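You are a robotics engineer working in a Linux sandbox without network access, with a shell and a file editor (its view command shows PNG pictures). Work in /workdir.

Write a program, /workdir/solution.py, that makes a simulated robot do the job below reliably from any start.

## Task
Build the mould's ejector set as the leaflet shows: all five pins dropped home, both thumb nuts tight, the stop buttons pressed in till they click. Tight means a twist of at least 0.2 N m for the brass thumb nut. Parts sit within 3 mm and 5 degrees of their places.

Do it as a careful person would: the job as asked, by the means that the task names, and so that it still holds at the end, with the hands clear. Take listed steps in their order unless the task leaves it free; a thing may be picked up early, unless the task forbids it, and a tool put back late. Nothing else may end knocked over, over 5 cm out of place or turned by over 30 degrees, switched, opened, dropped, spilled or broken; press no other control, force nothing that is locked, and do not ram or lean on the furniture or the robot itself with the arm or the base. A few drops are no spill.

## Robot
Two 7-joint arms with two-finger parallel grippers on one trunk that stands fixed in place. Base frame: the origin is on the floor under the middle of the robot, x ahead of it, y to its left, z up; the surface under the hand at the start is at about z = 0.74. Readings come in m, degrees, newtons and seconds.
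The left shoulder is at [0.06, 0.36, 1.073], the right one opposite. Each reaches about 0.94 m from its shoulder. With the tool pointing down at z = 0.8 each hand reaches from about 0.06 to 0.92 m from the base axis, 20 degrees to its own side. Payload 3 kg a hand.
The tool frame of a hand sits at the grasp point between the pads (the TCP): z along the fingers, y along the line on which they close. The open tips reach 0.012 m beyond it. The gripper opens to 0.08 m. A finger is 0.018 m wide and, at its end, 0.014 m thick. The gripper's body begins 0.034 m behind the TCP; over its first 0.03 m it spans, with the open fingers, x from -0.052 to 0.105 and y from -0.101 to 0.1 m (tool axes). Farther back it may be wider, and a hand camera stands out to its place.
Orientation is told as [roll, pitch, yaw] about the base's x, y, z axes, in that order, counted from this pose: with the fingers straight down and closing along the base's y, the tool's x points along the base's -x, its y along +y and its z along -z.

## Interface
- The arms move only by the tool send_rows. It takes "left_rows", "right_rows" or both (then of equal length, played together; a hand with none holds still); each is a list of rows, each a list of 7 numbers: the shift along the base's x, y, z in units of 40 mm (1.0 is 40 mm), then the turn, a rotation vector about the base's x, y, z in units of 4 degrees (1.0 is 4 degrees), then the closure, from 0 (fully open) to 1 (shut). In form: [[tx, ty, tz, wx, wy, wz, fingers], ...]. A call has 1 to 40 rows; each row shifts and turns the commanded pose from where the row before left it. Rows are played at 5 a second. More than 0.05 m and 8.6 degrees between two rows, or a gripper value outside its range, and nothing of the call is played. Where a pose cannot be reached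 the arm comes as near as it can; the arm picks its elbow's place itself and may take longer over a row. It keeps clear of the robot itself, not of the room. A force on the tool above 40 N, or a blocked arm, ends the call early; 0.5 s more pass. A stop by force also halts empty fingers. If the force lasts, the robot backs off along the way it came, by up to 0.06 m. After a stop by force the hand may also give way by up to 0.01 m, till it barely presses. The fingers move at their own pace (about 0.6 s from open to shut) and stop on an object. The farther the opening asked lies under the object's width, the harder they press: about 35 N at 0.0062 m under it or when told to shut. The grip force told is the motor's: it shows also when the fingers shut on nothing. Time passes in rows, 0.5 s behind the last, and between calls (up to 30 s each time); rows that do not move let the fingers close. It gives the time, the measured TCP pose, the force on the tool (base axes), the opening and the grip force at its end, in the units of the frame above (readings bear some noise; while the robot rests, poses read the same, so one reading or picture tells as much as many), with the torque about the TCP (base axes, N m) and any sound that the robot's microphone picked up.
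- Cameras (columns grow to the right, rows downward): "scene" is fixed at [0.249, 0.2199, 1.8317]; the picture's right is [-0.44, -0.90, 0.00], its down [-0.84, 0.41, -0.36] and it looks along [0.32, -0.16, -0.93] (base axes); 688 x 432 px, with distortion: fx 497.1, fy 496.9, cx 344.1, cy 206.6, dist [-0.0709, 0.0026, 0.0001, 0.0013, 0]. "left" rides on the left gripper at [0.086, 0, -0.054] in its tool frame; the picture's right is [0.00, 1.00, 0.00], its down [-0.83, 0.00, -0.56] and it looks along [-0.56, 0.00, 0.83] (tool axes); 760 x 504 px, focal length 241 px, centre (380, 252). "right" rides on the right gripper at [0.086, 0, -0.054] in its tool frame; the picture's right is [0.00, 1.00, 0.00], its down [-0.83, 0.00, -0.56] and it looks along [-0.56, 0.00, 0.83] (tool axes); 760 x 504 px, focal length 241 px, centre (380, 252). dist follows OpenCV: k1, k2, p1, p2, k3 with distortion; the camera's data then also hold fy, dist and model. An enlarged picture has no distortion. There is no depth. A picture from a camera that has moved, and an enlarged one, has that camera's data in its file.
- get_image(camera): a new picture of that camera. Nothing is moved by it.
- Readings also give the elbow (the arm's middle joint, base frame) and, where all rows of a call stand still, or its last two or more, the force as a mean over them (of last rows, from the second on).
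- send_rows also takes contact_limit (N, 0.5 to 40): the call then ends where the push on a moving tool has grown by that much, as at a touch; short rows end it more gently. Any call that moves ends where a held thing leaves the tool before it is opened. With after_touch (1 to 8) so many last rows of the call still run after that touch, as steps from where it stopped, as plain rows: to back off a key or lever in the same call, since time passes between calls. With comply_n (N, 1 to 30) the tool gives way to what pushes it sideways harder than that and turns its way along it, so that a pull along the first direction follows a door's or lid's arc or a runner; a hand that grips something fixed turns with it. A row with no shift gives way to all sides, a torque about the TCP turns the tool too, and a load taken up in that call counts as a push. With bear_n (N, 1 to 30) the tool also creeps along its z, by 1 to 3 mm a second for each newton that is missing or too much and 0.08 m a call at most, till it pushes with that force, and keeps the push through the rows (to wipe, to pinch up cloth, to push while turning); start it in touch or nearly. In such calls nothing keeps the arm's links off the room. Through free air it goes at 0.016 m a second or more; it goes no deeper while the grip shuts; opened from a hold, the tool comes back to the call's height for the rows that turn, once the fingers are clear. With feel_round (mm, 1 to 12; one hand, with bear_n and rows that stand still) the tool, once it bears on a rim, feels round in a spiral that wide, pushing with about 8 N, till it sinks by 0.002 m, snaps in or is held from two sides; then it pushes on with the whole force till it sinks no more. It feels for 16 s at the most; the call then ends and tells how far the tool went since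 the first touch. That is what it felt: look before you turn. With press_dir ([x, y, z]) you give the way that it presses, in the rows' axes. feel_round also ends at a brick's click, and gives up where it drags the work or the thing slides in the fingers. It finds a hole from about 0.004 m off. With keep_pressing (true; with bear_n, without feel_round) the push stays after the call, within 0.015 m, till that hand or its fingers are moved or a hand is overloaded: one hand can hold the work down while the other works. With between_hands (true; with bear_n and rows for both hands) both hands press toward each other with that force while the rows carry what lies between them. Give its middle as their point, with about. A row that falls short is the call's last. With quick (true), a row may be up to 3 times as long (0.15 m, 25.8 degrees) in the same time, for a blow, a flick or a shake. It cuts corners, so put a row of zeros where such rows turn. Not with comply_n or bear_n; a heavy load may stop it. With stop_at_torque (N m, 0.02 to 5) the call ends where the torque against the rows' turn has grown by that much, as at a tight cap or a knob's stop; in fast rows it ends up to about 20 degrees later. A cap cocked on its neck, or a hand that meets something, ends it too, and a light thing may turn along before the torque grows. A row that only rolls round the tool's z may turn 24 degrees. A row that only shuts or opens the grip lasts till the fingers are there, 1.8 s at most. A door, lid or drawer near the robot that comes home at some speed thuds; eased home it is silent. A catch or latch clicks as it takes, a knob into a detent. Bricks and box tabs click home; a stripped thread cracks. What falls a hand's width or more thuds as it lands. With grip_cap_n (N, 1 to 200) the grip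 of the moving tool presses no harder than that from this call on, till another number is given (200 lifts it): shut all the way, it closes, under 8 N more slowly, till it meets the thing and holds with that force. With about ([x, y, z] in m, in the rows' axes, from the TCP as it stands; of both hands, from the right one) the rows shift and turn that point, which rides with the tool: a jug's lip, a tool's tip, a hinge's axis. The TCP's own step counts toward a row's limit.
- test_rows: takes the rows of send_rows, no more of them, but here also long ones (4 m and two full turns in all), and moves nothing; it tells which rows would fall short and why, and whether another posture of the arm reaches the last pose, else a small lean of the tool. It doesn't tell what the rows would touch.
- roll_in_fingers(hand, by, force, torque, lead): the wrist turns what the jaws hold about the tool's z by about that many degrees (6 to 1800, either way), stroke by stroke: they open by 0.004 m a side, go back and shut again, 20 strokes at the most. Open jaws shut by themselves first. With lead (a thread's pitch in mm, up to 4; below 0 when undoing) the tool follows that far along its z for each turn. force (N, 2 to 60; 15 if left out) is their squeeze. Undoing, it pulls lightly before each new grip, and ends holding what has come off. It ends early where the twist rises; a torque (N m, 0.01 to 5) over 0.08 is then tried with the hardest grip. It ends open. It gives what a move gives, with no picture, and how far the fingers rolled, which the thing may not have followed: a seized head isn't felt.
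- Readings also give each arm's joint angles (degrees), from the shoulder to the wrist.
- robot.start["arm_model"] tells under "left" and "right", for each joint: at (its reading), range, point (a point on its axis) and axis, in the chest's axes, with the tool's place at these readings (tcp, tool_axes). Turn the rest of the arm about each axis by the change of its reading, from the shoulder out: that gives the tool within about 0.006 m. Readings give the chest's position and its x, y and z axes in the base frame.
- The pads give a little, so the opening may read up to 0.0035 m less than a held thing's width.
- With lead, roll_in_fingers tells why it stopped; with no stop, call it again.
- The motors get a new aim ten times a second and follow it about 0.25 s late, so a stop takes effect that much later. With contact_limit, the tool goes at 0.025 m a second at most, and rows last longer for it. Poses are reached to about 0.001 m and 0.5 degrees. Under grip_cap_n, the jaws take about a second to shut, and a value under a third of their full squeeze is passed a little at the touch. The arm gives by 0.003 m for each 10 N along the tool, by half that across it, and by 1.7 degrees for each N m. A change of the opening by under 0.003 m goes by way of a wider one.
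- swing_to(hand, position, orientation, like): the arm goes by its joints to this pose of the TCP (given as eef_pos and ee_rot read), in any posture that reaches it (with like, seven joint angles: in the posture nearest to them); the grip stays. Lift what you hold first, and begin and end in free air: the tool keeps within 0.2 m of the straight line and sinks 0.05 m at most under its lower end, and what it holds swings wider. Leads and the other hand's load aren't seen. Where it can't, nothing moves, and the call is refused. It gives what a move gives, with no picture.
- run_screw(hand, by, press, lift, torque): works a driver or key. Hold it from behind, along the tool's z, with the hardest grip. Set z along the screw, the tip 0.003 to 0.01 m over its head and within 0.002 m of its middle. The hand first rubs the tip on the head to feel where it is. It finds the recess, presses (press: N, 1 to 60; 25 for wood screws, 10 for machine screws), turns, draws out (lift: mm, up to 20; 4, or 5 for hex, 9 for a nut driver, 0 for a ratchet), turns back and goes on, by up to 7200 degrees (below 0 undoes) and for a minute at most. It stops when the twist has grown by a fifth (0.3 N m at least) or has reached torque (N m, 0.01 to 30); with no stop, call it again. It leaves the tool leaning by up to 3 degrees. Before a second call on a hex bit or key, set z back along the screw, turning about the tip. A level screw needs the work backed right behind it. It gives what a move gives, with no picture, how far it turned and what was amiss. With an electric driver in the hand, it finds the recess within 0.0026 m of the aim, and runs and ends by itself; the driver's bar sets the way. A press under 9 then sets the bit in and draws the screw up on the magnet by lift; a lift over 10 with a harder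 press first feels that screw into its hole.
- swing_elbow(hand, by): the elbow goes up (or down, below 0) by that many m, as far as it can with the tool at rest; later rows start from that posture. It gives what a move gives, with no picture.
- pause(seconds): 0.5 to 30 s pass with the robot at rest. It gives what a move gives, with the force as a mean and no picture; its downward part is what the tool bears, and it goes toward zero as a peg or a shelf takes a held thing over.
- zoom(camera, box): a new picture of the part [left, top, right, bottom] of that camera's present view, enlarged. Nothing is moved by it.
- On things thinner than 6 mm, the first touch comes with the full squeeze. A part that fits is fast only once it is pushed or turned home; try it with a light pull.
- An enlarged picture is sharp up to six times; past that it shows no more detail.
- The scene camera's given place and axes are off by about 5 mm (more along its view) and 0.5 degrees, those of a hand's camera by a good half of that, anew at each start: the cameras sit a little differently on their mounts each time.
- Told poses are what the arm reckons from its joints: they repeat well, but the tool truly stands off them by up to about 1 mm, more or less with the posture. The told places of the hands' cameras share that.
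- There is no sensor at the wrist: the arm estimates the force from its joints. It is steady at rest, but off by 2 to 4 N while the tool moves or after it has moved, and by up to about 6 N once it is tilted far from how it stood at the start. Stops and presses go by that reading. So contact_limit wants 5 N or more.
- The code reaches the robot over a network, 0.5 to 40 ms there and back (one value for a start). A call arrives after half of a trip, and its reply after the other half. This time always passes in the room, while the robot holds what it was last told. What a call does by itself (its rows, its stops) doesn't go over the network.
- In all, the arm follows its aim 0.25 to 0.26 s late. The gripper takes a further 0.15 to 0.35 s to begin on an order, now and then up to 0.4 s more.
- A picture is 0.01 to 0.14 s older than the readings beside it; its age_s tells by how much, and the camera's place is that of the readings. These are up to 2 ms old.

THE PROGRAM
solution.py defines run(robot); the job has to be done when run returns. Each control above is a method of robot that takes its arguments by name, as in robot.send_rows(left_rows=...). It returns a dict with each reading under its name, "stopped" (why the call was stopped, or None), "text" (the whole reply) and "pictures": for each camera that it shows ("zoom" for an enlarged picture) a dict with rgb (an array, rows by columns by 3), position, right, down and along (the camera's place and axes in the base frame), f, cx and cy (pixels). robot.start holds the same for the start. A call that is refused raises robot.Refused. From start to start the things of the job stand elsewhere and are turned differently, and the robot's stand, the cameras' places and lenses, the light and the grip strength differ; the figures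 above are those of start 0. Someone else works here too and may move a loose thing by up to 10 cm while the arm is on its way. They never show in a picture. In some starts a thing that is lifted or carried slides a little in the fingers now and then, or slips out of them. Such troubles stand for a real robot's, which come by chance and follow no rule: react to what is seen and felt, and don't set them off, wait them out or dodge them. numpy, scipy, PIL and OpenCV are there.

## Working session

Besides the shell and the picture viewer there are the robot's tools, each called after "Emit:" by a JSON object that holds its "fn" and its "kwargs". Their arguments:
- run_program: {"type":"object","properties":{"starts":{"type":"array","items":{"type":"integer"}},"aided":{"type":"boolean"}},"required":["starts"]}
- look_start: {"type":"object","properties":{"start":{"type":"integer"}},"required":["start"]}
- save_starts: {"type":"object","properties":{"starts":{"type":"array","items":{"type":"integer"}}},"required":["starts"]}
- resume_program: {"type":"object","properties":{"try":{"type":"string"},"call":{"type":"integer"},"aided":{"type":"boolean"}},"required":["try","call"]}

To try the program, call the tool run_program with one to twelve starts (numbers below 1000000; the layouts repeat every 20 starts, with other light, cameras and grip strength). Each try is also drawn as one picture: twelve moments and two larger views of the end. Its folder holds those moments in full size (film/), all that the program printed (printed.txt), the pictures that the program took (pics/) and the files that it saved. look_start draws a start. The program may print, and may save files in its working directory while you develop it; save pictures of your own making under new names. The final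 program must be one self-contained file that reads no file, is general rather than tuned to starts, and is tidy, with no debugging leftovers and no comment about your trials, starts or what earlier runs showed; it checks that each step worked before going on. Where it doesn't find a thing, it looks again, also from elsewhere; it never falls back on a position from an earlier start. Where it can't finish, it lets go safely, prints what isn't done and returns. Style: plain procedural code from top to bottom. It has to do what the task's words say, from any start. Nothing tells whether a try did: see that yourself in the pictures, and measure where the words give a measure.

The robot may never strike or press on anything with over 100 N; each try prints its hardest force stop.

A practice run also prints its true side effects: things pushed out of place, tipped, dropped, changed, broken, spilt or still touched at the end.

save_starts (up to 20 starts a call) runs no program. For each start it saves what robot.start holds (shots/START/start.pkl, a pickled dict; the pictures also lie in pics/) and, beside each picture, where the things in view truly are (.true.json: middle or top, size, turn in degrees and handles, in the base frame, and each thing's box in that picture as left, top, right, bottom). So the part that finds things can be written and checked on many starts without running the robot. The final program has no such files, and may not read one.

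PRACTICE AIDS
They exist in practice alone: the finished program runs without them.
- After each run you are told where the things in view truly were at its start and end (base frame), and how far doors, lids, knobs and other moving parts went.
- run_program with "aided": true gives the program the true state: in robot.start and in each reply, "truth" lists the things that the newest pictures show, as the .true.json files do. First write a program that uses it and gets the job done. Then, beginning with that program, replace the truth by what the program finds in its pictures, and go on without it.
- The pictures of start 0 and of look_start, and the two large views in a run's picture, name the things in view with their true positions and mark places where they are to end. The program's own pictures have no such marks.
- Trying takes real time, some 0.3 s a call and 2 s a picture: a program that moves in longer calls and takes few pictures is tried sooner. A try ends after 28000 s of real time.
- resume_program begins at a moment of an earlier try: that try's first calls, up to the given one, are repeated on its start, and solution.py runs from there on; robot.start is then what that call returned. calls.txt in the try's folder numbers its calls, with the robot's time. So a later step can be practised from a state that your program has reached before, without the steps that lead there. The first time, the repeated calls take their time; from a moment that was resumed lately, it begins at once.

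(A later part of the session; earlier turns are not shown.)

```bash
cd /workdir && cat src/c_see.py
```

```text
# ---------------------------------------------------------------- pictures

def camera_view(picture, tool, correction):
    """A picture's lens with its camera's true place and axes (rows: right, down, along)."""
    axes = CAMERA_AXES @ tool[:3, :3].T
    return {"f": picture["f"], "centre": np.array([picture["cx"], picture["cy"]]),
            "at": apply(tool, CAMERA_AT) + correction[:3] @ axes,
            "axes": Rotation.from_rotvec(correction[3:], degrees=True).as_matrix().T @ axes}


def project(view, points):
    local = (np.asarray(points, float) - view["at"]) @ view["axes"].T
    return view["centre"] + view["f"] * local[..., :2] / np.maximum(local[..., 2:], 1.0)


def toward(view, pixel, z):
    """The point at height z that a pixel shows."""
    ray = np.r_[pixel - view["centre"], view["f"]] @ view["axes"]
    return view["at"] + ray * (z - view["at"][2]) / min(ray[2], -1e-3)


def sample(image, pixels):
    pixels = np.clip(pixels - 0.5, -9, 9999).astype(np.float32)
    return cv2.remap(image, pixels[..., 0], pixels[..., 1], cv2.INTER_LINEAR)


def cover(mask, view, points):
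    """Blanks out of a mask what a convex body hides."""
    hull = cv2.convexHull(np.clip(project(view, points), -5000, 5000).astype(np.int32))
    cv2.fillConvexPoly(mask, hull, 0)


def develop(hand, picture, tool, opening):
    """Makes a view of a picture: colours with the table as grey, and a mask of what the hand leaves free."""
    view = camera_view(picture, tool, world["correction"][hand])
    rgb = np.asarray(picture["rgb"], np.float32)
    if hand not in world["balance"]:
        grey = np.median(rgb[100:300, 150:610].reshape(-1, 3), axis=0)
        world["balance"][hand] = grey.mean() / grey
    free = np.ones(rgb.shape[:2], np.float32)
    for low, high in hand_boxes(opening)[:6] + [((-40, -110, -60), (20, 110, -33))]:
        cover(free, view, apply(tool, corners(low, high)))
    view.update(rgb=rgb * world["balance"][hand], free=cv2.erode(free, np.ones((7, 7))),
                raw=picture, tool=tool)
    return view


def look(hand, points=None, past_load=True):
    """A new view from a hand's camera, enlarged to show these points if any are given."""
    tool = tool_now(hand)
    if points is None:
        picture = world["robot"].get_image(camera=hand)["pictures"][hand]
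    else:
        whole = camera_view(LENS, tool, world["correction"][hand])
        pixels = np.clip(project(whole, points), 0, (760, 480))
        half = np.array([380, 252]) * np.clip((np.ptp(pixels, axis=0) / (760, 504)).max() + 0.03, 1 / 6, 0.99)
        middle = np.clip((pixels.min(0) + pixels.max(0)) / 2, half, (760, 504) - half)
        box = [int(round(v)) for v in (*(middle - half), *(middle + half))]
        picture = world["robot"].zoom(camera=hand, box=box)["pictures"]["zoom"]
    view = develop(hand, picture, tool, opening_now(hand))
    if world["held"] and past_load:
        cover(view["free"], view, around(world["held"]["kind"], tool @ world["held"]["grip"], 1))
    return view


def unhidden(eye, points, blocks):
    """Which of the points no column hides from an eye."""
    points = np.reshape(points, (-1, 3))
    paths = points + (eye - points) * np.linspace(0.01, 0.7, 40)[:, None, None]
    return np.all([beyond(paths, block).min(0) > 0 for block in blocks], axis=0)


def leaflet_corners(pose):
    return apply(pose, [(x, y, z) for x in (-214, 214) for y, z in ((-100, 0), (100, 0), (0, 268))])


def overhead(view, z, step):
    """The view as seen from straight above on the plane at height z: colours, mask, and x, y of each pixel."""
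    height, width = view["free"].shape
    seen = np.array([toward(view, (u, v), z)[:2] for u in (0, width) for v in (0, height)])
    drop = view["at"][2] - z
    low = np.maximum.reduce([seen.min(0), view["at"][:2] - 1.1 * drop, [150, -700]])
    high = np.minimum.reduce([seen.max(0), view["at"][:2] + 1.1 * drop, [1000, 700]])
    high = np.maximum(high, low + 20 * step)
    grid = np.stack(np.meshgrid(np.arange(low[0], high[0], step), np.arange(low[1], high[1], step), [z]), -1)[:, :, 0]
    free = view["free"].copy()
    for leaflet in world["things"]["leaflet"]:
        cover(free, view, leaflet_corners(leaflet))
    pixels = project(view, grid)
    return sample(view["rgb"], pixels), sample(free, pixels) > 0.99, grid[..., :2]


def in_sight(view, points):
    pixels = project(view, np.reshape(points, (1, -1, 3)))
    return sample(view["free"], pixels)[0] > 0.99


def coloured(rgb, kind):
    """Mask of the pixels that have the colour of this kind of thing."""
    hue, saturation, value = cv2.split(cv2.cvtColor(cv2.GaussianBlur(rgb, (0, 0), 0.8), cv2.COLOR_RGB2HSV))
    if kind in ("core", "rail", "pin", "button"):
        return (saturation < 0.25) | (value * saturation < 25)
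    middle, spread, least = {"red": (2, 15, 0.5), "green": (142, 30, 0.35), "spring": (228, 22, 0.45),
                             "rack": (35, 14, 0.36), "nut": (44, 17, 0.48), "sprue": (40, 20, 0.4)}[kind]
    return (abs(wrap(hue - middle)) < spread) & (saturation > least) & (value * saturation > 12)


# ---------------------------------------------------------------- finding things roughly

def blobs(view, kind, z, step=1.0):
    """Patches of a kind's colour on the plane at height z: (middle, length, width, yaw, area, whole in view)."""
    rgb, free, grid = overhead(view, z, step)
    mask = (coloured(rgb, kind) & free).astype(np.uint8)
    mask = cv2.morphologyEx(mask, cv2.MORPH_CLOSE, np.ones((3, 3), np.uint8))
    inner = cv2.erode(free.astype(np.uint8), np.ones((5, 5), np.uint8), borderValue=0)
    found = []
    for outline in cv2.findContours(mask, cv2.RETR_EXTERNAL, cv2.CHAIN_APPROX_NONE)[0]:
        area = cv2.contourArea(outline) * step ** 2
        if area > 100:
            middle, (a, b), angle = cv2.minAreaRect(outline)
            whole = inner[outline[:, 0, 1], outline[:, 0, 0]].all()
            found.append((grid[0, 0] + step * np.array(middle), step * max(a, b), step * min(a, b),
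                          angle if a >= b else angle + 90, area, whole))
    return found


def find_slabs(view, kind, base=TABLE):
    """Plates and the pin block, by their colour and size."""
    length, width, height = SIZE[kind]
    slack = 45 if kind == "rack" else 20
    return [frame(*middle, base, yaw) for middle, long, wide, yaw, area, whole in blobs(view, kind, base + height - 6)
            if whole and -8 < long - length < slack and -8 < wide - width < slack and area > 0.75 * length * width]


def find_springs(view):
    return [frame(*middle, TABLE) for middle, long, wide, _, area, whole in blobs(view, "spring", TABLE + 15)
            if whole and 15 < wide < 28 and long < 60 and area > 200]


def find_nuts(view):
    """Brass discs of a nut's size with little of that colour round them."""
    rgb, free, grid = overhead(view, TABLE + 12, 1.0)
    brass = coloured(rgb, "nut").astype(np.float32)
    radius = np.hypot(*np.mgrid[-21:22, -21:22])
    ring, outside = (radius > 5) & (radius < 11.5), (radius > 17) & (radius < 21)
    score = cv2.filter2D(brass, -1, ring / ring.sum() - 1.5 * outside / outside.sum())
    score = cv2.GaussianBlur(score, (0, 0), 1.5) * cv2.erode(free.astype(np.uint8), np.ones((27, 27), np.uint8), borderValue=0)
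    return [frame(*grid[i, j], TABLE) for i, j in peaks(score, 0.6, 21)]


def peaks(score, least, apart):
    tops = np.argwhere((score >= cv2.dilate(score, np.ones((apart, apart), np.uint8))) & (score > least))
    kept = []
    for top in tops:
        if all(distance(top, other) > apart / 2 for other in kept):
            kept.append(top)
    return kept


def dark_spots(view, z):
    """Holes of about 10 mm in bare steel at height z."""
    rgb, free, grid = overhead(view, z, 1.0)
    grey = cv2.GaussianBlur(rgb.mean(2), (0, 0), 1.3)
    plain = cv2.GaussianBlur(rgb.min(2) / (rgb.max(2) + 1), (0, 0), 1.3) > 0.7
    steel = grey * plain * free
    rim = np.min([np.roll(steel, (round(7 * np.cos(a)), round(7 * np.sin(a))), (0, 1))
                  for a in np.arange(8) * np.pi / 4], axis=0)
    score = cv2.GaussianBlur(np.maximum((rim - grey) / (rim + 10), 0) * free, (0, 0), 1.0)
    return np.array([grid[i, j] for i, j in peaks(score, 0.17, 11)]).reshape(-1, 2)


def find_core(view):
    """The bare core plate, by the pattern of its five holes."""
    spots = dark_spots(view, CORE_TOP)
    pattern = [(x, y, 0) for x, y in PIN_HOLES + [(0, 0)]]
    best, least = [], 7.0
    for a, b in itertools.permutations(spots, 2):
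        if abs(distance(a, b) - 87) < 4:
            for skew in (-23, 23):
                pose = frame(*(a + b) / 2, TABLE, np.degrees(np.arctan2(*(a - b)[::-1])) + skew)
                misses = np.linalg.norm(apply(pose, pattern)[:, None, :2] - spots, axis=2).min(1)
                if np.sort(misses)[:4].sum() < least:
                    best, least = [pose], np.sort(misses)[:4].sum()
    return best


def find_rails(view):
    """Standing rails: two holes with an even steel strip between them that stands out from its sides."""
    found = []
    grey = view["rgb"].mean(2)
    for a, b in itertools.combinations(dark_spots(view, TABLE + 62), 2):
        if abs(distance(a, b) - 110) < 4:
            pose = frame(*(a + b) / 2, TABLE, np.degrees(np.arctan2(*(a - b)[::-1])))
            lines = [[(x, y, 62) for x in range(-44, 45, 4)] for y in (-14, -4, 4, 14)]
            shade = np.log(sample(grey, project(view, apply(pose, lines))) + 5)
            steps = np.median(abs(shade[[1, 2]] - shade[[0, 3]]), axis=1)
            if abs(np.diff(shade[1:3])).max() < 0.16 and steps.max() > 0.25:
                found.append(pose)
    return found


def find_leaflet(views):
    """The leaflet's pose, from where its white face borders on darker ground."""
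    along = [(x, -96.5, 0) for x in range(-200, 201, 25)]
    slope = np.array([0, 0.342, 0.940])
    sides = [[np.array([s * 210, -96.5, 0]) + k * slope for k in range(15, 280, 30)] for s in (-1, 1)]
    border = np.array(along + sides[0] + sides[1])
    inward = np.array([slope] * len(along) + [(1, 0, 0)] * len(sides[0]) + [(-1, 0, 0)] * len(sides[1]))
    shades = [np.log(cv2.GaussianBlur(view["rgb"].min(2), (0, 0), 1.0) + 10) for view in views]
    best = np.array([950.0, 0.0, -90.0])
    for span, step, gap in (((300, 420, 44), (12, 30, 4), 14), ((16, 40, 5), (3, 5, 1), 6)):
        axes = [np.arange(b - s, b + s + 0.1, d) for b, s, d in zip(best, span, step)]
        places = np.stack(np.meshgrid(axes[0], axes[1], [TABLE]), -1).reshape(-1, 1, 3)
        top = -np.inf
        for yaw in axes[2]:
            score = 0
            for view, shade in zip(views, shades):
                inner, outer = (project(view, places + apply(frame(0, 0, 0, yaw), border + s * gap * inward)) for s in (1, -1))
                seen = sample(view["free"], inner) * sample(view["free"], outer) > 0.99
                score = score + (np.clip(sample(shade, inner) - sample(shade, outer), -0.6, 0.6) * seen).sum(1)
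            if score.max() > top:
                top, best = score.max(), np.array([*places[score.argmax(), 0, :2], yaw])
    return frame(best[0], best[1], TABLE, best[2]), top


def find(view, kind):
    """The poses of the things of a kind that stand loose in this view."""
    if kind in ("red", "green", "rack"):
        found = find_slabs(view, kind)
    else:
        found = {"core": find_core, "rail": find_rails, "spring": find_springs, "nut": find_nuts}[kind](view)
    if kind in ("core", "rack"):
        return found
    fixed = obstacles(but=movables() + [("leaflet", pose) for pose in loose("leaflet")])
    return [pose for pose in found if unhidden(view["at"], apply(pose, (0, 0, SIZE[kind][2])), fixed).all()]


def turned_like(pose, other):
    """The same pose or its twin, half a turn round, whichever is nearer to another."""
    return pose if abs(wrap(heading(pose) - heading(other))) < 90 else pose @ frame(0, 0, 0, 180)


def buttons_in_front(view, rack):
    """The pin block's pose, turned so that the black buttons are where its frame has them."""
    twins = [rack, rack @ frame(0, 0, 0, 180)]
    spots = [(x + dx, y + dy, 49) for x, y in RACK_SLOTS["button"] for dx in range(-12, 13, 3) for dy in range(-12, 13, 3)]
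    dark = [np.sort(sample(view["rgb"][..., 0].copy(), project(view, [apply(twin, spots)]))[0])[:30].mean() for twin in twins]
    return twins[int(np.argmin(dark))]


def notice(view, kinds=FREE_STANDING):
    """Brings what is known of the loose things up to date with a view."""
    for kind in kinds:
        known, found = world["things"][kind], find(view, kind)
        if kind == "core" and known:
            continue
        if kind == "rack":
            found = [pose for pose, share in (fit(view, kind, pose, (18, 18, 0, 4, 0, 0)) for pose in found) if share > 0.6]
            found = [turned_like(pose, known[0]) if known else buttons_in_front(view, pose) for pose in found]
        others = [old for old in known if not any(same_place(kind, old, new) for new in found)]
        others.sort(key=lambda old: in_sight(view, around(kind, old, 5)).all())
        world["things"][kind] = (found + others)[:wanted(kind)]


# ---------------------------------------------------------------- measuring things closely

def edges(kind, pose, eye):
    """Points on a thing's edges as seen from eye, and the edges' directions there, in its own frame."""
    found, eye = [], apply(inverse(pose), eye)
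    facing = np.degrees(np.arctan2(eye[1], eye[0]))

    def line(a, b, count):
        a, b = np.array(a, float), np.array(b, float)
        found.extend((a + (b - a) * (k + 0.5) / count, (b - a) / np.linalg.norm(b - a)) for k in range(count))

    def rim(x, y, z, radius, count, span=360.0):
        for angle in np.radians(facing + span * ((np.arange(count) + 0.5) / count - 0.5)):
            found.append(((x + radius * np.cos(angle), y + radius * np.sin(angle), z), (-np.sin(angle), np.cos(angle), 0)))

    def flanks(radius, z0, z1, count):
        for side in (-1, 1):
            angle = np.radians(facing) + side * np.arccos(min(radius / max(np.hypot(eye[0], eye[1]), 1e-6), 1))
            line((radius * np.cos(angle), radius * np.sin(angle), z0), (radius * np.cos(angle), radius * np.sin(angle), z1), count)

    length, _, height = SIZE[kind]
    up, lying = pose[2, :3], abs(pose[2, 2]) < 0.7
    if kind in ROUND:
        rim(0, 0, height, length / 2 - 0.8 * (kind == "nut"), 40)
    else:
        box = corners(*bounds(kind))
        face = box[np.sort(np.argsort(box @ (up * (abs(up) == abs(up).max())))[4:])][[0, 1, 3, 2, 0]]
        for a, b in zip(face, face[1:]):
            line(a, b, max(10, int(np.linalg.norm(b - a) / 5)))
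    circles = {"core": [(x, y, 4.7) for x, y in PIN_HOLES] + [(0, 0, 5.7)],
               "red": [(x, y, 7.7) for x, y in PIN_HOLES] + [(0, 0, 8.7)] + [(x, y, 5.5) for x, y in POSTS],
               "green": [(x, y, 5.4) for x, y in POSTS] + [(x, y, 3.5) for x, y in STUDS] + [(x, y, 3.2) for x, y in BUTTON_HOLES],
               "rail": [(55, 0, 4.6), (-55, 0, 4.6)], "nut": [(0, 0, 3.5)]}
    for x, y, radius in [] if lying else circles.get(kind, []):
        rim(x, y, height, radius, 24)
    for x, y in DOWELS if kind == "core" else []:
        rim(x, y, height + 14, 3.3, 16)
    if np.hypot(eye[0], eye[1]) > 0.45 * (eye[2] - height):
        if kind == "nut":
            rim(0, 0, 5, 12.5, 16, 150)
        if kind == "button":
            rim(0, 0, 9, 8, 24, 160)
            flanks(8, 9, 18, 6)
        if kind in PINS:
            rim(0, 0, 82, length / 2, 16, 160)
            rim(0, 0, 0.5, length / 2 - 3.5, 12, 130)
            flanks(length / 2 - 3, 3, 70, 16)
    return np.array([point for point, _ in found], float), np.array([way for _, way in found], float)


def hole_pixel(view, point):
    """Where in the picture the middle of a dark hole near this point is, or None if it is not round and dark."""
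    grey = view["rgb"].mean(2)
    offsets = np.stack(np.meshgrid(*[np.arange(-9, 9.1, 0.25)] * 2, [0]), -1)[:, :, 0]
    radius = np.linalg.norm(offsets, axis=2)
    for _ in range(4):
        patch = sample(grey, project(view, point + offsets))
        dark, bright = np.median(patch[radius < 2.5]), np.median(patch[(radius > 7) & (radius < 9)])
        weight = np.clip((0.7 * bright + 0.3 * dark - patch) / (0.4 * (bright - dark) + 1e-6), 0, 1) * (radius < 7.5)
        if dark > 0.6 * bright or weight.sum() < 500:
            return None
        point = point + (weight[..., None] * offsets).sum((0, 1)) / weight.sum()
    return project(view, point) if weight[radius > 6.8].sum() < 10 else None


def slopes(rgb, blur):
    """A picture's gradients across and down for each colour, and the brightness to measure them by."""
    rgb = cv2.GaussianBlur(rgb, (0, 0), blur)
    level = (cv2.GaussianBlur(rgb.max(2), (0, 0), 2 * blur) + 25) / (1.25 * np.hypot(blur, 1.0))
    return cv2.Sobel(rgb, cv2.CV_32F, 1, 0, ksize=1), cv2.Sobel(rgb, cv2.CV_32F, 0, 1, ksize=1), level


def steepness(gradients, pixels, normals):
    step = sample(gradients[0], pixels) * normals[..., :1] + sample(gradients[1], pixels) * normals[..., 1:]
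    return np.linalg.norm(step, axis=-1)


def fit(view, kind, pose, spans, about=None):
    """Moves a thing's pose till its edges lie on the picture's; returns it and the share of edges met.

    spans says how far it may shift and turn (x, y, z, yaw, pitch, roll) in the frame `about`, a level
    one at its middle unless given. Edges behind the hand or another thing are left out.
    """
    about = frame(*middle_of(kind, pose)) if about is None else about
    spans = np.array(spans, float)
    points, ways = edges(kind, pose, view["at"])
    shown = unhidden(view["at"], apply(pose, points), obstacles(but=[(kind, pose)]))
    if shown.sum() < 12:
        return pose, 0.0
    points, ways, free = points[shown], ways[shown], view["free"]
    local = apply(inverse(about) @ pose, points)
    way = project(view, apply(pose, points + 0.1 * ways)) - project(view, apply(pose, points))
    normals = way[:, ::-1] * (1, -1) / (np.linalg.norm(way, axis=1, keepdims=True) + 1e-9)
    per_mm = view["f"] / np.maximum((apply(pose, points) - view["at"]) @ view["axes"][2], 20)

    def pixels_at(shifts):
        turns = Rotation.from_euler("xyz", shifts[:, :2:-1], degrees=True).as_matrix()
        return project(view, apply(about, local @ turns.transpose(0, 2, 1) + shifts[:, None, :3]))

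    lever = np.r_[1, 1, 1, [np.radians(np.linalg.norm(local, axis=1).max())] * 3]
    shift, reach = np.zeros(6), np.where(spans * lever > 1.5, spans, 0)
    while (reach * lever).max() > 1.0:
        step = max((reach * lever).max() / 8, 0.5)
        axes = [s + np.linspace(-r, r, 2 * int(np.ceil(r * k / step)) + 1) for s, r, k in zip(shift, reach, lever)]
        shifts = np.stack(np.meshgrid(*axes), -1).reshape(-1, 6)
        gradients, scores = slopes(view["rgb"], max(0.45 * step * np.median(per_mm), 0.8)), []
        for some in np.array_split(shifts, len(shifts) // 1000 + 1):
            pixels = pixels_at(some)
            strength = steepness(gradients, pixels, normals) / (sample(gradients[2], pixels) + 1e-6)
            scores.append(np.where(sample(free, pixels) > 0.99, strength / (strength + 0.2), 0.25).mean(1))
        shift = shifts[np.concatenate(scores).argmax()]
        reach = np.minimum(reach, 1.5 * step / lever) * (step > 0.6)

    gradients, movable, share = slopes(view["rgb"], 0.9), spans > 0, 0.0
    grain = np.median(np.linalg.norm(gradients[0], axis=2) / gradients[2])
    for reach in (1.2, 0.7, 0.5):
        pixels = pixels_at(shift[None])[0]
        offsets = np.maximum(reach * per_mm, 2.0)[:, None] * np.linspace(-1, 1, 41)
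        strength = steepness(gradients, pixels[:, None] + offsets[..., None] * normals[:, None], normals[:, None])
        strength /= sample(gradients[2], pixels[:, None]) + 1e-6
        best = strength.argmax(1)
        peak = strength.max(1)
        tops = np.maximum(strength - 0.8 * peak[:, None], 0) * (abs(np.arange(41) - best[:, None]) < 8) + 1e-12
        targets = pixels + ((tops * offsets).sum(1) / tops.sum(1))[:, None] * normals
        visible = sample(free, pixels[None])[0] > 0.99
        met = visible & (best > 0) & (best < 40) & (peak > max(0.1, 3.5 * grain))
        if met.sum() < 12:
            return pose, 0.0

        def misses(values):
            shift[movable] = values
            return ((pixels_at(shift[None])[0] - targets) * normals).sum(1) / per_mm

        weights = met * peak / (peak + 0.15)
        solved = least_squares(lambda v: np.r_[weights * misses(v), 0.15 * v / spans[movable]], shift[movable],
                               loss="cauchy", f_scale=0.15)
        if (abs(solved.x) > 1.5 * spans[movable] + 1).any():
            return pose, 0.0
        close = met & (abs(misses(solved.x)) < np.maximum(0.45, 0.8 / per_mm))
        share = close.sum() / max(visible.sum(), 0.3 * len(shown))
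    return about @ frame(*shift) @ inverse(about) @ pose, share


def patches(view, kind):
    """The convex outlines, in pixels, of the patches of a kind's colour."""
    mask = (coloured(view["rgb"], kind) * view["free"]).astype(np.uint8)
    mask = cv2.morphologyEx(mask, cv2.MORPH_OPEN, np.ones((3, 3), np.uint8))
    gap = 2 * int(view["f"] / 200) + 3
    mask = cv2.morphologyEx(mask, cv2.MORPH_CLOSE, np.ones((gap, gap), np.uint8))
    outlines = cv2.findContours(mask, cv2.RETR_EXTERNAL, cv2.CHAIN_APPROX_SIMPLE)[0]
    return [cv2.convexHull(outline)[:, 0] + 0.5 for outline in outlines if cv2.contourArea(outline) > 60]


def fit_outline(view, kind, pose, outline, movable):
    """Moves a painted part's pose till it fills an outline; returns it and the mean misfit."""
    angles = np.radians(np.arange(0, 360, 7.5))
    compass = np.array([np.cos(angles), np.sin(angles)])
    body = corners(*bounds(kind))
    if kind == "spring":
        body = np.array([(r * x, r * y, z) for r, z in ((8.5, 0), (10, 2), (10, 28), (8.5, 30)) for x, y in compass.T])
    about, shift = frame(*middle_of(kind, pose)), np.zeros(6)
    per_mm = view["f"] / max((about[:3, 3] - view["at"]) @ view["axes"][2], 20)
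    inner = cv2.erode(view["free"], np.ones((9, 9)), borderValue=0)
    shown = sample(inner, outline[(outline @ compass).argmax(0)][None])[0] > 0.99
    outermost = apply(pose, body)[(project(view, apply(pose, body)) @ compass).argmax(0)]
    shown &= unhidden(view["at"], outermost, obstacles(but=[(kind, other) for other in loose(kind)]))
    if shown.sum() < 18:
        return pose, np.inf

    def moved(values):
        shift[movable] = values
        return about @ frame(*shift) @ inverse(about) @ pose

    def misses(values):
        reach = (project(view, apply(moved(values), body)) @ compass).max(0) - (outline @ compass).max(0)
        return np.r_[reach[shown] / per_mm, 0.01 * values]

    solved = least_squares(misses, np.zeros(len(movable)), loss="soft_l1", f_scale=0.4, max_nfev=30)
    return moved(solved.x), abs(solved.fun[:shown.sum()]).mean()


def refine(view, kind, pose, reach):
    """A loose part's exact pose in a close view, or None if it is not within reach of where it was."""
    turns = kind not in ROUND or not upright(pose)
    level = abs(pose[2, :3]).max() > 0.999
    if kind == "spring" or (kind in PAINTED and not level):
        middle = project(view, middle_of(kind, pose))
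        outlines = sorted(patches(view, kind), key=lambda outline: distance(outline.mean(0), middle))
        if not outlines:
            return None
        seen, misfit = fit_outline(view, kind, pose, outlines[0], [0, 1, 3][:2 + turns])
        return seen if misfit < 0.8 and distance(seen[:, 3], pose[:, 3]) < 2 * reach else None
    seen, share = fit(view, kind, pose, (reach, reach, 0, turns * 0.6 * reach, 0, 0))
    return seen if share > (0.6 if kind == "rail" else 0.45) else None


# ---------------------------------------------------------------- finding a part that has strayed

def grounds():
    """The heights of the flat tops on which a part could have landed."""
    tops = [pose[2, 3] + SIZE[kind][2] for kind, pose in bodies() if SIZE[kind][1] > 50 and kind != "leaflet" and upright(pose)]
    return sorted({TABLE, *np.round(tops)})


def study(view, kind, outline, blocks):
    """The pose of the painted part that fills an outline: at rest on something flat, or else leaning."""
    middle, (a, b), angle = cv2.minAreaRect(outline.astype(np.float32))
    way = np.array([np.cos(np.radians(angle + 90 * (a < b))), np.sin(np.radians(angle + 90 * (a < b)))])
    options = [(None, np.inf)]
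    for ground, (rest, (_, _, height)) in itertools.product(grounds(), enumerate(RESTS[kind])):
        point, ahead = (toward(view, middle + k * way, ground + height) for k in (0, 1))
        if abs(ground_at(point, blocks) - ground) < 2:
            pose = resting(kind, rest, *point[:2], ground, np.degrees(np.arctan2(*(ahead - point)[1::-1])))
            options.append(fit_outline(view, kind, pose, outline, [0, 1] if kind in ROUND and not rest else [0, 1, 3]))
    pose, misfit = min(options, key=lambda option: option[1])
    if pose is not None and kind != "spring" and (misfit > 0.8 or refine(view, kind, pose, 3) is None):
        pose, misfit = fit_outline(view, kind, pose, outline, [0, 1, 2, 3, 4, 5])
    return pose if misfit < 1 and middle_of(kind, pose)[2] > TABLE else None


def hunt(view, kind, rest, ground, step=1.2):
    """The poses, best first, at which a view shows edges like those of a part in this rest on this ground."""
    flat = resting(kind, rest, 0, 0, 0, 0)
    points, ways = edges(kind, flat, (0, 0, 1e4))
    points, ways = apply(flat, points), ways @ flat[:3, :3].T
    rgb, free, grid = overhead(view, ground + np.median(points[:, 2]), step)
    across, down, level = slopes(rgb, 1.0)
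    steep = np.array([np.linalg.norm(down * np.cos(a) - across * np.sin(a), axis=2) / level for a in np.arange(12) * np.pi / 12])
    steep = np.maximum(steep - np.roll(steep, 6, 0), 0)
    border = int(abs(points).max() * 1.5 / step) + 1
    steep = np.pad(steep / (steep + 0.15) * free, ((0, 0), (border, border), (border, border))).astype(np.float32)
    yaws = [0] if kind in ROUND else np.arange(0, 180, 2)
    best, turn = np.zeros(free.shape, np.float32), np.zeros(free.shape)
    for yaw in yaws:
        places = np.round(apply(frame(0, 0, 0, yaw), points) / step).astype(int) + border
        lines = np.round((np.degrees(np.arctan2(ways[:, 1], ways[:, 0])) + yaw) / 15).astype(int) % 12
        score = sum(steep[k, y:y + free.shape[0], x:x + free.shape[1]] for k, (x, y, _) in zip(lines, places)) / len(points)
        turn[score > best] = yaw
        best = np.maximum(best, score)
    found = sorted(peaks(best, 0.3, 11), key=lambda top: -best[tuple(top)])
    return [resting(kind, rest, *grid[i, j], ground, turn[i, j]) for i, j in found[:6]]


def has_colour(view, kind, pose):
    """Whether the top of a thing in this pose has the colour of its kind."""
    rim = apply(pose, edges(kind, pose, middle_of(kind, pose) + (0, 0, 1e4))[0])
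    return coloured(sample(view["rgb"], project(view, [0.7 * rim + 0.3 * rim.mean(0)])), kind).mean() > 0.55


def examine(view, kind):
    """The exact poses of the parts of a kind that lie loose in a close view, however and on whatever."""
    blocks = obstacles(but=[(kind, pose) for pose in loose(kind)])
    if kind in PAINTED:
        options = [study(view, kind, outline, blocks) for outline in patches(view, kind)]
    else:
        rough = [in_slot(kind, slot) for slot in RACK_SLOTS.get(kind, []) if world["things"]["rack"]]
        rough += [pose for ground in grounds() for rest in range(min(len(RESTS[kind]), 2)) if kind not in PINS
                  for pose in hunt(view, kind, rest, ground) if abs(ground_at(middle_of(kind, pose), blocks) - ground) < 2]
        fits = [fit(view, kind, pose, (3, 3, 0, 0 if kind in ROUND else 2, 0, 0)) for pose in rough if has_colour(view, kind, pose)]
        fits.sort(key=lambda option: -option[1] - 0.2 * bool(slot_under(kind, option[0])))
        options = [pose for pose, share in fits if share > (0.5 if kind in ROUND else 0.8)]
    found = []
    for pose in options:
        if pose is not None and unhidden(view["at"], middle_of(kind, pose) + (0, 0, 5), blocks).all():
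            found.append(pose)
            blocks = np.r_[blocks, columns(kind, frame(0, 0, 20) @ pose)]
    return found


def confirm(view, kind, pose, reach):
    """A loose part's exact pose. If it is not there as thought, notes what the view shows instead."""
    seen = refine(view, kind, pose, reach)
    forget(kind, pose)
    for found in examine(view, kind) if seen is None else [seen]:
        remember(kind, found)
    if seen is None:
        world["lost_at"] = middle_of(kind, pose)
        raise Mishap("the %s is not where it was" % kind)
    return seen
```

```bash
cd /workdir && sed -n 1,300p src/d_work.py
```

```text
# ---------------------------------------------------------------- getting to know the table

def survey():
    """Looks the table over from above with both hands, from further places while something is missing."""
    views = []
    stations = [("left", 520, 120), ("left", 560, 420), ("right", 440, -100), ("right", 560, -420),
                ("right", 650, -200), ("right", 380, -380), ("left", 670, 380), ("left", 380, 300), ("left", 600, 100)]
    for number, (hand, x, y) in enumerate(stations):
        if number >= 4 and all(len(loose(kind)) >= wanted(kind) for kind in FREE_STANDING):
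            break
        pose = np.array([0, 0, 0, 0, 20, 0], float)
        pose[:3] = (x, y, TABLE + (480 if number < 4 else 420)) - apply(tool_of(pose), CAMERA_AT)
        head_for(hand, pose)
        views.append(look(hand))
        if number == 3:
            world["things"]["leaflet"] = [find_leaflet(views)[0]]
        for kinds in (FREE_STANDING[:2], FREE_STANDING[2:]):
            for view in views if number == 3 else views[-1:] if number > 3 else []:
                notice(view, kinds)
    if not loose("core"):
        raise Trouble("the core plate is not to be seen")


def over(hand, point, z, yaw=None, turns=(0, 25, -25, 50, -50, 80, -80, 115, -115, 150, -150)):
    """A pose with the tool straight down over a point and the camera seeing it, as near to a yaw as there is room."""
    yaw = pose_now(hand)[3] if yaw is None else yaw
    inward = np.array([60, 360 * SIDE[hand]]) - point[:2]
    blocks, best, least = obstacles(), None, np.inf
    for back, turn in itertools.product((0, 25, -25, 50, -50, 90, -90), turns):
        tool = tool_of([*(point[:2] + back * inward / np.linalg.norm(inward)), z, yaw + turn, 0, 0])
        cost = abs(turn) / 10 + abs(back) / 4
        if cost < least:
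            cost += pose_cost(hand, tool, hand_points(80), blocks) + 20 * (not unhidden(apply(tool, CAMERA_AT), point, blocks).all())
        if cost < least:
            best, least = pose_of(hand, tool), cost
    return best


def look_down(hand, point, z, yaw=None, half=170):
    """A view from over a point of all within some distance of it, or None if the hand cannot get there."""
    spot = over(hand, point, z, yaw)
    if spot is None or not head_for(hand, spot):
        return None
    return look(hand, apply(frame(*point[:2], TABLE + 30, spot[3]), corners((-0.85 * half, -1.1 * half, 0), (0.75 * half, 1.1 * half, 0))))


def hand_for(point):
    """The hand at work, unless the point is well on the other one's side."""
    return world["busy"] if SIDE[world["busy"]] * point[1] > -120 else HANDS[int(point[1] < 0)]


def calibrate(hand):
    """Works out how a hand's camera truly sits, from the core plate's holes seen from several sides."""
    holes = np.array([(x, y, CORE_TOP - TABLE) for x, y in PIN_HOLES + [(0, 0)]], float)
    sightings, used = [], 0
    for turn, rise, ahead, aside in ((0, 200, 0, 90), (-85, 100, 50, -60), (10, 95, -20, -70), (95, 150, 30, 70),
                                     (40, 150, 0, 0), (-50, 170, 20, 50), (80, 120, 0, -50)):
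        core = world["things"]["core"][0]
        yaw = middle_yaw(hand, core[:3, 3]) + turn * SIDE[hand]
        pose = over(hand, apply(frame(*core[:2, 3], CORE_TOP + 60, yaw), (ahead, aside, 0)), CORE_TOP + rise, yaw, (0, 15, -15, 30, -30))
        if used >= 4 or pose is None or not head_for(hand, pose):
            continue
        view = look(hand, around("core", core, -25))
        found = find_core(view) or find_core(look(hand))
        if not found:
            continue
        if distance(found[0][:, 3], core[:, 3]) > 20:
            sightings, used = [], 0
        core = world["things"]["core"][0] = turned_like(found[0], core)
        seen = [(view, hole, hole_pixel(view, apply(core, hole))) for hole in holes]
        seen = [sighting for sighting in seen if sighting[2] is not None]
        sightings += seen
        used += len(seen) >= 4
    if used < 3:
        raise Trouble("the %s camera could not see the core plate's holes" % hand)

    def misses(values):
        found = [0.015 * values[:3], 0.2 * values[3:6]]
        for view, hole, pixel in sightings:
            point = apply(frame(values[6], values[7], TABLE, values[8]), hole)
            seen = project(camera_view(view["raw"], view["tool"], values[:6]), point)
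            found.append((seen - pixel) * np.linalg.norm(point - view["at"]) / view["f"])
        return np.concatenate(found)

    solved = least_squares(misses, np.r_[np.zeros(6), core[:2, 3], heading(core)], loss="soft_l1", f_scale=0.2)
    world["correction"][hand] = solved.x[:6]
    world["things"]["core"] = [frame(*solved.x[6:8], TABLE, solved.x[8])]
    return solved


def search(kind):
    """Looks for a missing part: round where it was last known, then all over the table."""
    last, known = world["lost_at"], len(loose(kind))
    grid = sorted(itertools.product((330, 540, 750), range(-540, 541, 180)), key=lambda place: distance(place, last))
    for number, (x, y) in enumerate([last[:2], last[:2], *grid]):
        hand = hand_for((x, y))
        world["closure"][hand] = 0.0
        view = look_down(hand, np.array([x, y, CORE_TOP + 70]), TABLE + 280, middle_yaw(hand, (x, y)) + (-70, 70)[number % 2], 230)
        if view:
            notice(view)
            for pose in examine(view, kind):
                remember(kind, pose)
        if len(loose(kind)) > known:
            return


# ---------------------------------------------------------------- planning how to take a part

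def twins(kind, pose):
    """All the poses that a part could as well be said to have, since it looks the same so turned."""
    return [pose @ about_middle(kind, 0, 0, SIZE[kind][2] / 2, turn, 0, flip)
            for flip in ((0, 180) if kind in FALLEN else (0,)) for turn in range(0, 360, 10 if kind in ROUND else 180)]


def tip_depth(pitch):
    """How far the fingertips reach under the grasp point."""
    return 12 * np.cos(np.radians(pitch)) + 9 * abs(np.sin(np.radians(pitch)))


def grasps(kind, rest):
    """Ways to hold a part in one of its rests: its handling, the tool's pose in its frame, and a cost."""
    handling, found = HANDLING[kind], []
    pitches = (0,) if kind in RACK_SLOTS else (0, 12, -12, 24, -24)
    shifts = {"green": (0, 8, -8, 16, -16), "rail": (0, 10, -10)}.get(kind, (0,))
    for pitch, shift in itertools.product(pitches, shifts) if rest == 0 else []:
        tool = tool_of([shift, 0, handling["height"] - 12 + tip_depth(pitch), 90 if kind == "red" else 0, pitch, 0])
        found.append(dict(handling, tool=tool, cost=0.4 * abs(pitch) * (kind == "nut") + 0.6 * abs(shift)))
    for its_rest, along, height, yaw, pitch, width, drop in FALLEN.get(kind, []):
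        if its_rest == rest:
            tool = inverse(resting(kind, rest, 0, 0, 0, 0)) @ tool_of([along, 0, height + tip_depth(pitch), yaw, pitch, 0])
            found.append(dict(handling, tool=tool, cost=0, width=width, wide=width + 18, loose=width + 12, drop=drop))
    return found


def ranked(hand, poses, tool, opening, blocks):
    """Those poses of a part at which the hand can hold it by a grasp, cheapest first, as (cost, pose)."""
    yaw, options = pose_now(hand)[3], []
    for pose in poses:
        cost = pose_cost(hand, pose @ tool, hand_points(opening), blocks)
        if cost < np.inf:
            options.append((cost + abs(pose_of(hand, pose @ tool)[3] - yaw) / 40, pose))
    return sorted(options, key=lambda option: option[0])


def first_in_reach(hand, poses, tool, opening, blocks):
    """The cheapest of those poses that the robot, too, says it can reach."""
    for _, pose in ranked(hand, poses, tool, opening, blocks)[:8]:
        if in_reach(hand, pose @ tool):
            return pose
        world["failed"].append((hand, pose @ tool))
    raise Mishap("the %s hand cannot reach there" % hand)


def plan(kind, pose, goals, seated, blocks):
    """The cheapest way to bring a part to one of some goals, in the set or on the table; None if there is none."""
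    best = {"cost": np.inf}
    for hand, grasp in itertools.product(HANDS, grasps(kind, rest_of(kind, pose))):
        cost = grasp["cost"] + 2 * (hand != world["busy"]) + max(-SIDE[hand] * pose[1, 3], 0) / 40
        if cost >= best["cost"] or (seated and grasp["drop"] is None):
            continue
        taking = ranked(hand, twins(kind, pose), grasp["tool"], grasp["wide"], blocks)
        ends = [frame(0, 0, grasp["drop"] if seated else 0) @ goal for goal in goals]
        giving = ranked(hand, ends, grasp["tool"], grasp["loose"], blocks) if taking else []
        if giving and cost + taking[0][0] + giving[0][0] < best["cost"]:
            best = dict(grasp, cost=cost + taking[0][0] + giving[0][0], hand=hand, kind=kind, pose=pose,
                        yaw=pose_of(hand, taking[0][1] @ grasp["tool"])[3], goals=None if seated else goals)
    return best if best["cost"] < np.inf else None


def open_ground(kind, pose, blocks):
    """Up to two places on the table that have much room round them and are not far from a part."""
    grid = np.stack(np.meshgrid(np.arange(420, 751, 15), np.arange(-450, 451, 15), [TABLE + 1]), -1)[:, :, 0]
    room = np.min([beyond(grid, block) for block in blocks[1:]], axis=0) - SIZE[kind][0] / 2
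    score = np.where(room > 10, np.minimum(room, 100) - np.linalg.norm(grid - pose[:3, 3], axis=2) / 12, -99)
    return [grid[i, j, :2] for i, j in sorted(peaks(score, -98, 13), key=lambda top: -score[tuple(top)])[:2]]


def way_for(kind, pose, goal=None, but=()):
    """A plan to build a part in; failing that, to stand it up or out in the open; else None."""
    blocks = obstacles([(kind, pose), *but])
    way = None if goal is None else plan(kind, pose, twins(kind, goal), True, blocks)
    for rest in (0, len(RESTS[kind]) - 1, rest_of(kind, pose)) if kind not in PINS else ():
        if way is None:
            stands = [resting(kind, rest, x, y, TABLE, yaw) for x, y in open_ground(kind, pose, blocks) for yaw in range(0, 360, 20)]
            stands += [stand @ about_middle(kind, 0, 0, SIZE[kind][2] / 2, 180) for stand in stands if rest]
            way = plan(kind, pose, stands, False, blocks)
    return way


def shut_in(rail, steps):
    """Whether a loose rail could no longer be taken once these steps are done."""
    blocks = obstacles(movables(), [(kind, seat(place)) for kind, place in steps])
    return not any(ranked(hand, twins("rail", rail), grasp["tool"], grasp["wide"], blocks)
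                   for hand in HANDS for grasp in grasps("rail", rest_of("rail", rail)))


def way_to_make_room(kind, pose, goal):
    """A plan to move away a loose part that hems this one in."""
    for name, other in movables():
        if 15 < distance(other[:, 3], pose[:, 3]) < 250 and way_for(kind, pose, goal, but=[(name, other)]):
            way = way_for(name, other)
            if way:
                return way
    raise Trouble("there is no room to take the %s" % kind)


# ---------------------------------------------------------------- taking a part

def inspect(kind, pose, way):
    """Looks down on a part and what stands round it; returns its exact pose."""
    point = np.r_[middle_of(kind, pose)[:2], summit(kind, pose)]
    hand = way["hand"] if way else hand_for(point)
    world["closure"][hand] = 1 - HANDLING[kind]["wide"] / 80
    view = look_down(hand, point, max(TABLE + 215, point[2] + 110), way["yaw"] if way else None)
    if view is None:
        world["failed"].append((hand, tool_now(hand)))
        raise Mishap("the %s hand found no place to look at the %s from" % (hand, kind))
    slot = slot_under(kind, pose)
    notice(view)
    if slot:
        rack = refine(view, "rack", world["things"]["rack"][0], 6)
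        if rack is not None:
            world["things"]["rack"] = [rack]
        pose = in_slot(kind, slot)
    return confirm(view, kind, pose, 8 if kind not in RACK_SLOTS else 4)


def centred(grip, kind):
    """A part's pose in the tool's frame once the pads have pushed it to the middle and squared it."""
    across = grip[1, :3]
    across = across * ((1, 1, 0) if kind in ROUND and abs(across[2]) < 0.7 else abs(across) == abs(across).max())
    square = np.eye(4)
    square[:3, :3] = Rotation.from_rotvec(np.cross(grip[:3, :3] @ across, (0, 1, 0))).as_matrix()
    middle = middle_of(kind, grip)
    return frame(middle[0], 0, middle[2]) @ square @ frame(*-middle) @ grip


def take(way):
    """Grips a part as planned and lifts it."""
    hand, kind, pose = way["hand"], way["kind"], way["pose"]
    blocks, top = obstacles(but=[(kind, pose)]), summit(kind, pose)
    pose = first_in_reach(hand, twins(kind, pose), way["tool"], way["wide"], blocks)
    world["closure"][hand] = 1 - way["wide"] / 80
    travel(hand, raised(pose_of(hand, pose @ way["tool"]), top + 30))
    view = look(hand, around(kind, pose, 10))
    if unhidden(view["at"], [*middle_of(kind, pose)[:2], top], blocks).all():
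        pose = confirm(view, kind, way["pose"], 3) @ inverse(way["pose"]) @ pose
    target = pose_of(hand, pose @ way["tool"])
    glide(hand, raised(target, top + 18))
    settle(hand, raised(target, top + 18), within=0.6)
    touched = not glide(hand, target, step=5, contact_limit=8)
    if pose_now(hand)[2] < target[2] + 2.5:
        if touched:
            glide(hand, raised(pose_now(hand), pose_now(hand)[2] + 1))
        set_opening(hand, 0)
    if not -4 < opening_now(hand) - way["width"] < 2:
        world["failed"].append((hand, tool_of(target)))
        set_opening(hand, way["wide"])
        glide(hand, raised(pose_now(hand), top + 40))
        raise Mishap("the fingers did not get hold of the %s" % kind)
    forget(kind, way["pose"])
    world["held"] = dict(way, pose=pose, width=opening_now(hand), grip=centred(inverse(tool_now(hand)) @ pose, kind))
    glide(hand, raised(pose_now(hand), pose_now(hand)[2] + (48 if kind in PINS else 25)), step=12)


def fetch(kind, goal):
    """Finds a part of this kind and takes it to be built in; says whether it holds it, or only had to move something."""
    if len(loose(kind)) < wanted(kind):
        search(kind)
    if not loose(kind):
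        raise Trouble("no %s is to be seen" % kind)
    options = [(way_for(kind, pose, goal), pose) for pose in loose(kind)]
    options.sort(key=lambda option: np.inf if option[0] is None else option[0]["cost"])
    if kind == "rail":  # a rail in the set could shut the other one in
        options.sort(key=lambda option: (not shut_in(option[1], STEPS[:-2]), not shut_in(option[1], STEPS)))
    pose = inspect(kind, options[0][1], options[0][0])
    way = way_for(kind, pose, goal) or way_to_make_room(kind, pose, goal)
    take(way)
    if way["goals"]:
        set_down(way["goals"])
    return not way["goals"]


# ---------------------------------------------------------------- putting a part down or in

def measure_grip():
    """Sees how a plate or a rail lies in the fingers now; it may have slid. Round parts find their way by feel."""
    held = world["held"]
    kind, tool = held["kind"], tool_now(held["hand"])
    if kind not in ROUND:
        view = look(held["hand"], around(kind, tool @ held["grip"], 6), past_load=False)
        seen, share = fit(view, kind, tool @ held["grip"], (7, 0.5, 7, 0.3, 7, 0.3), about=tool)
        if share > 0.4:
            held["grip"] = inverse(tool) @ seen


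def holding_at(pose, rise):
    """The pose of the hand that has the held part this far over a pose."""
    return pose_of(world["held"]["hand"], frame(0, 0, rise) @ pose @ inverse(world["held"]["grip"]))
```

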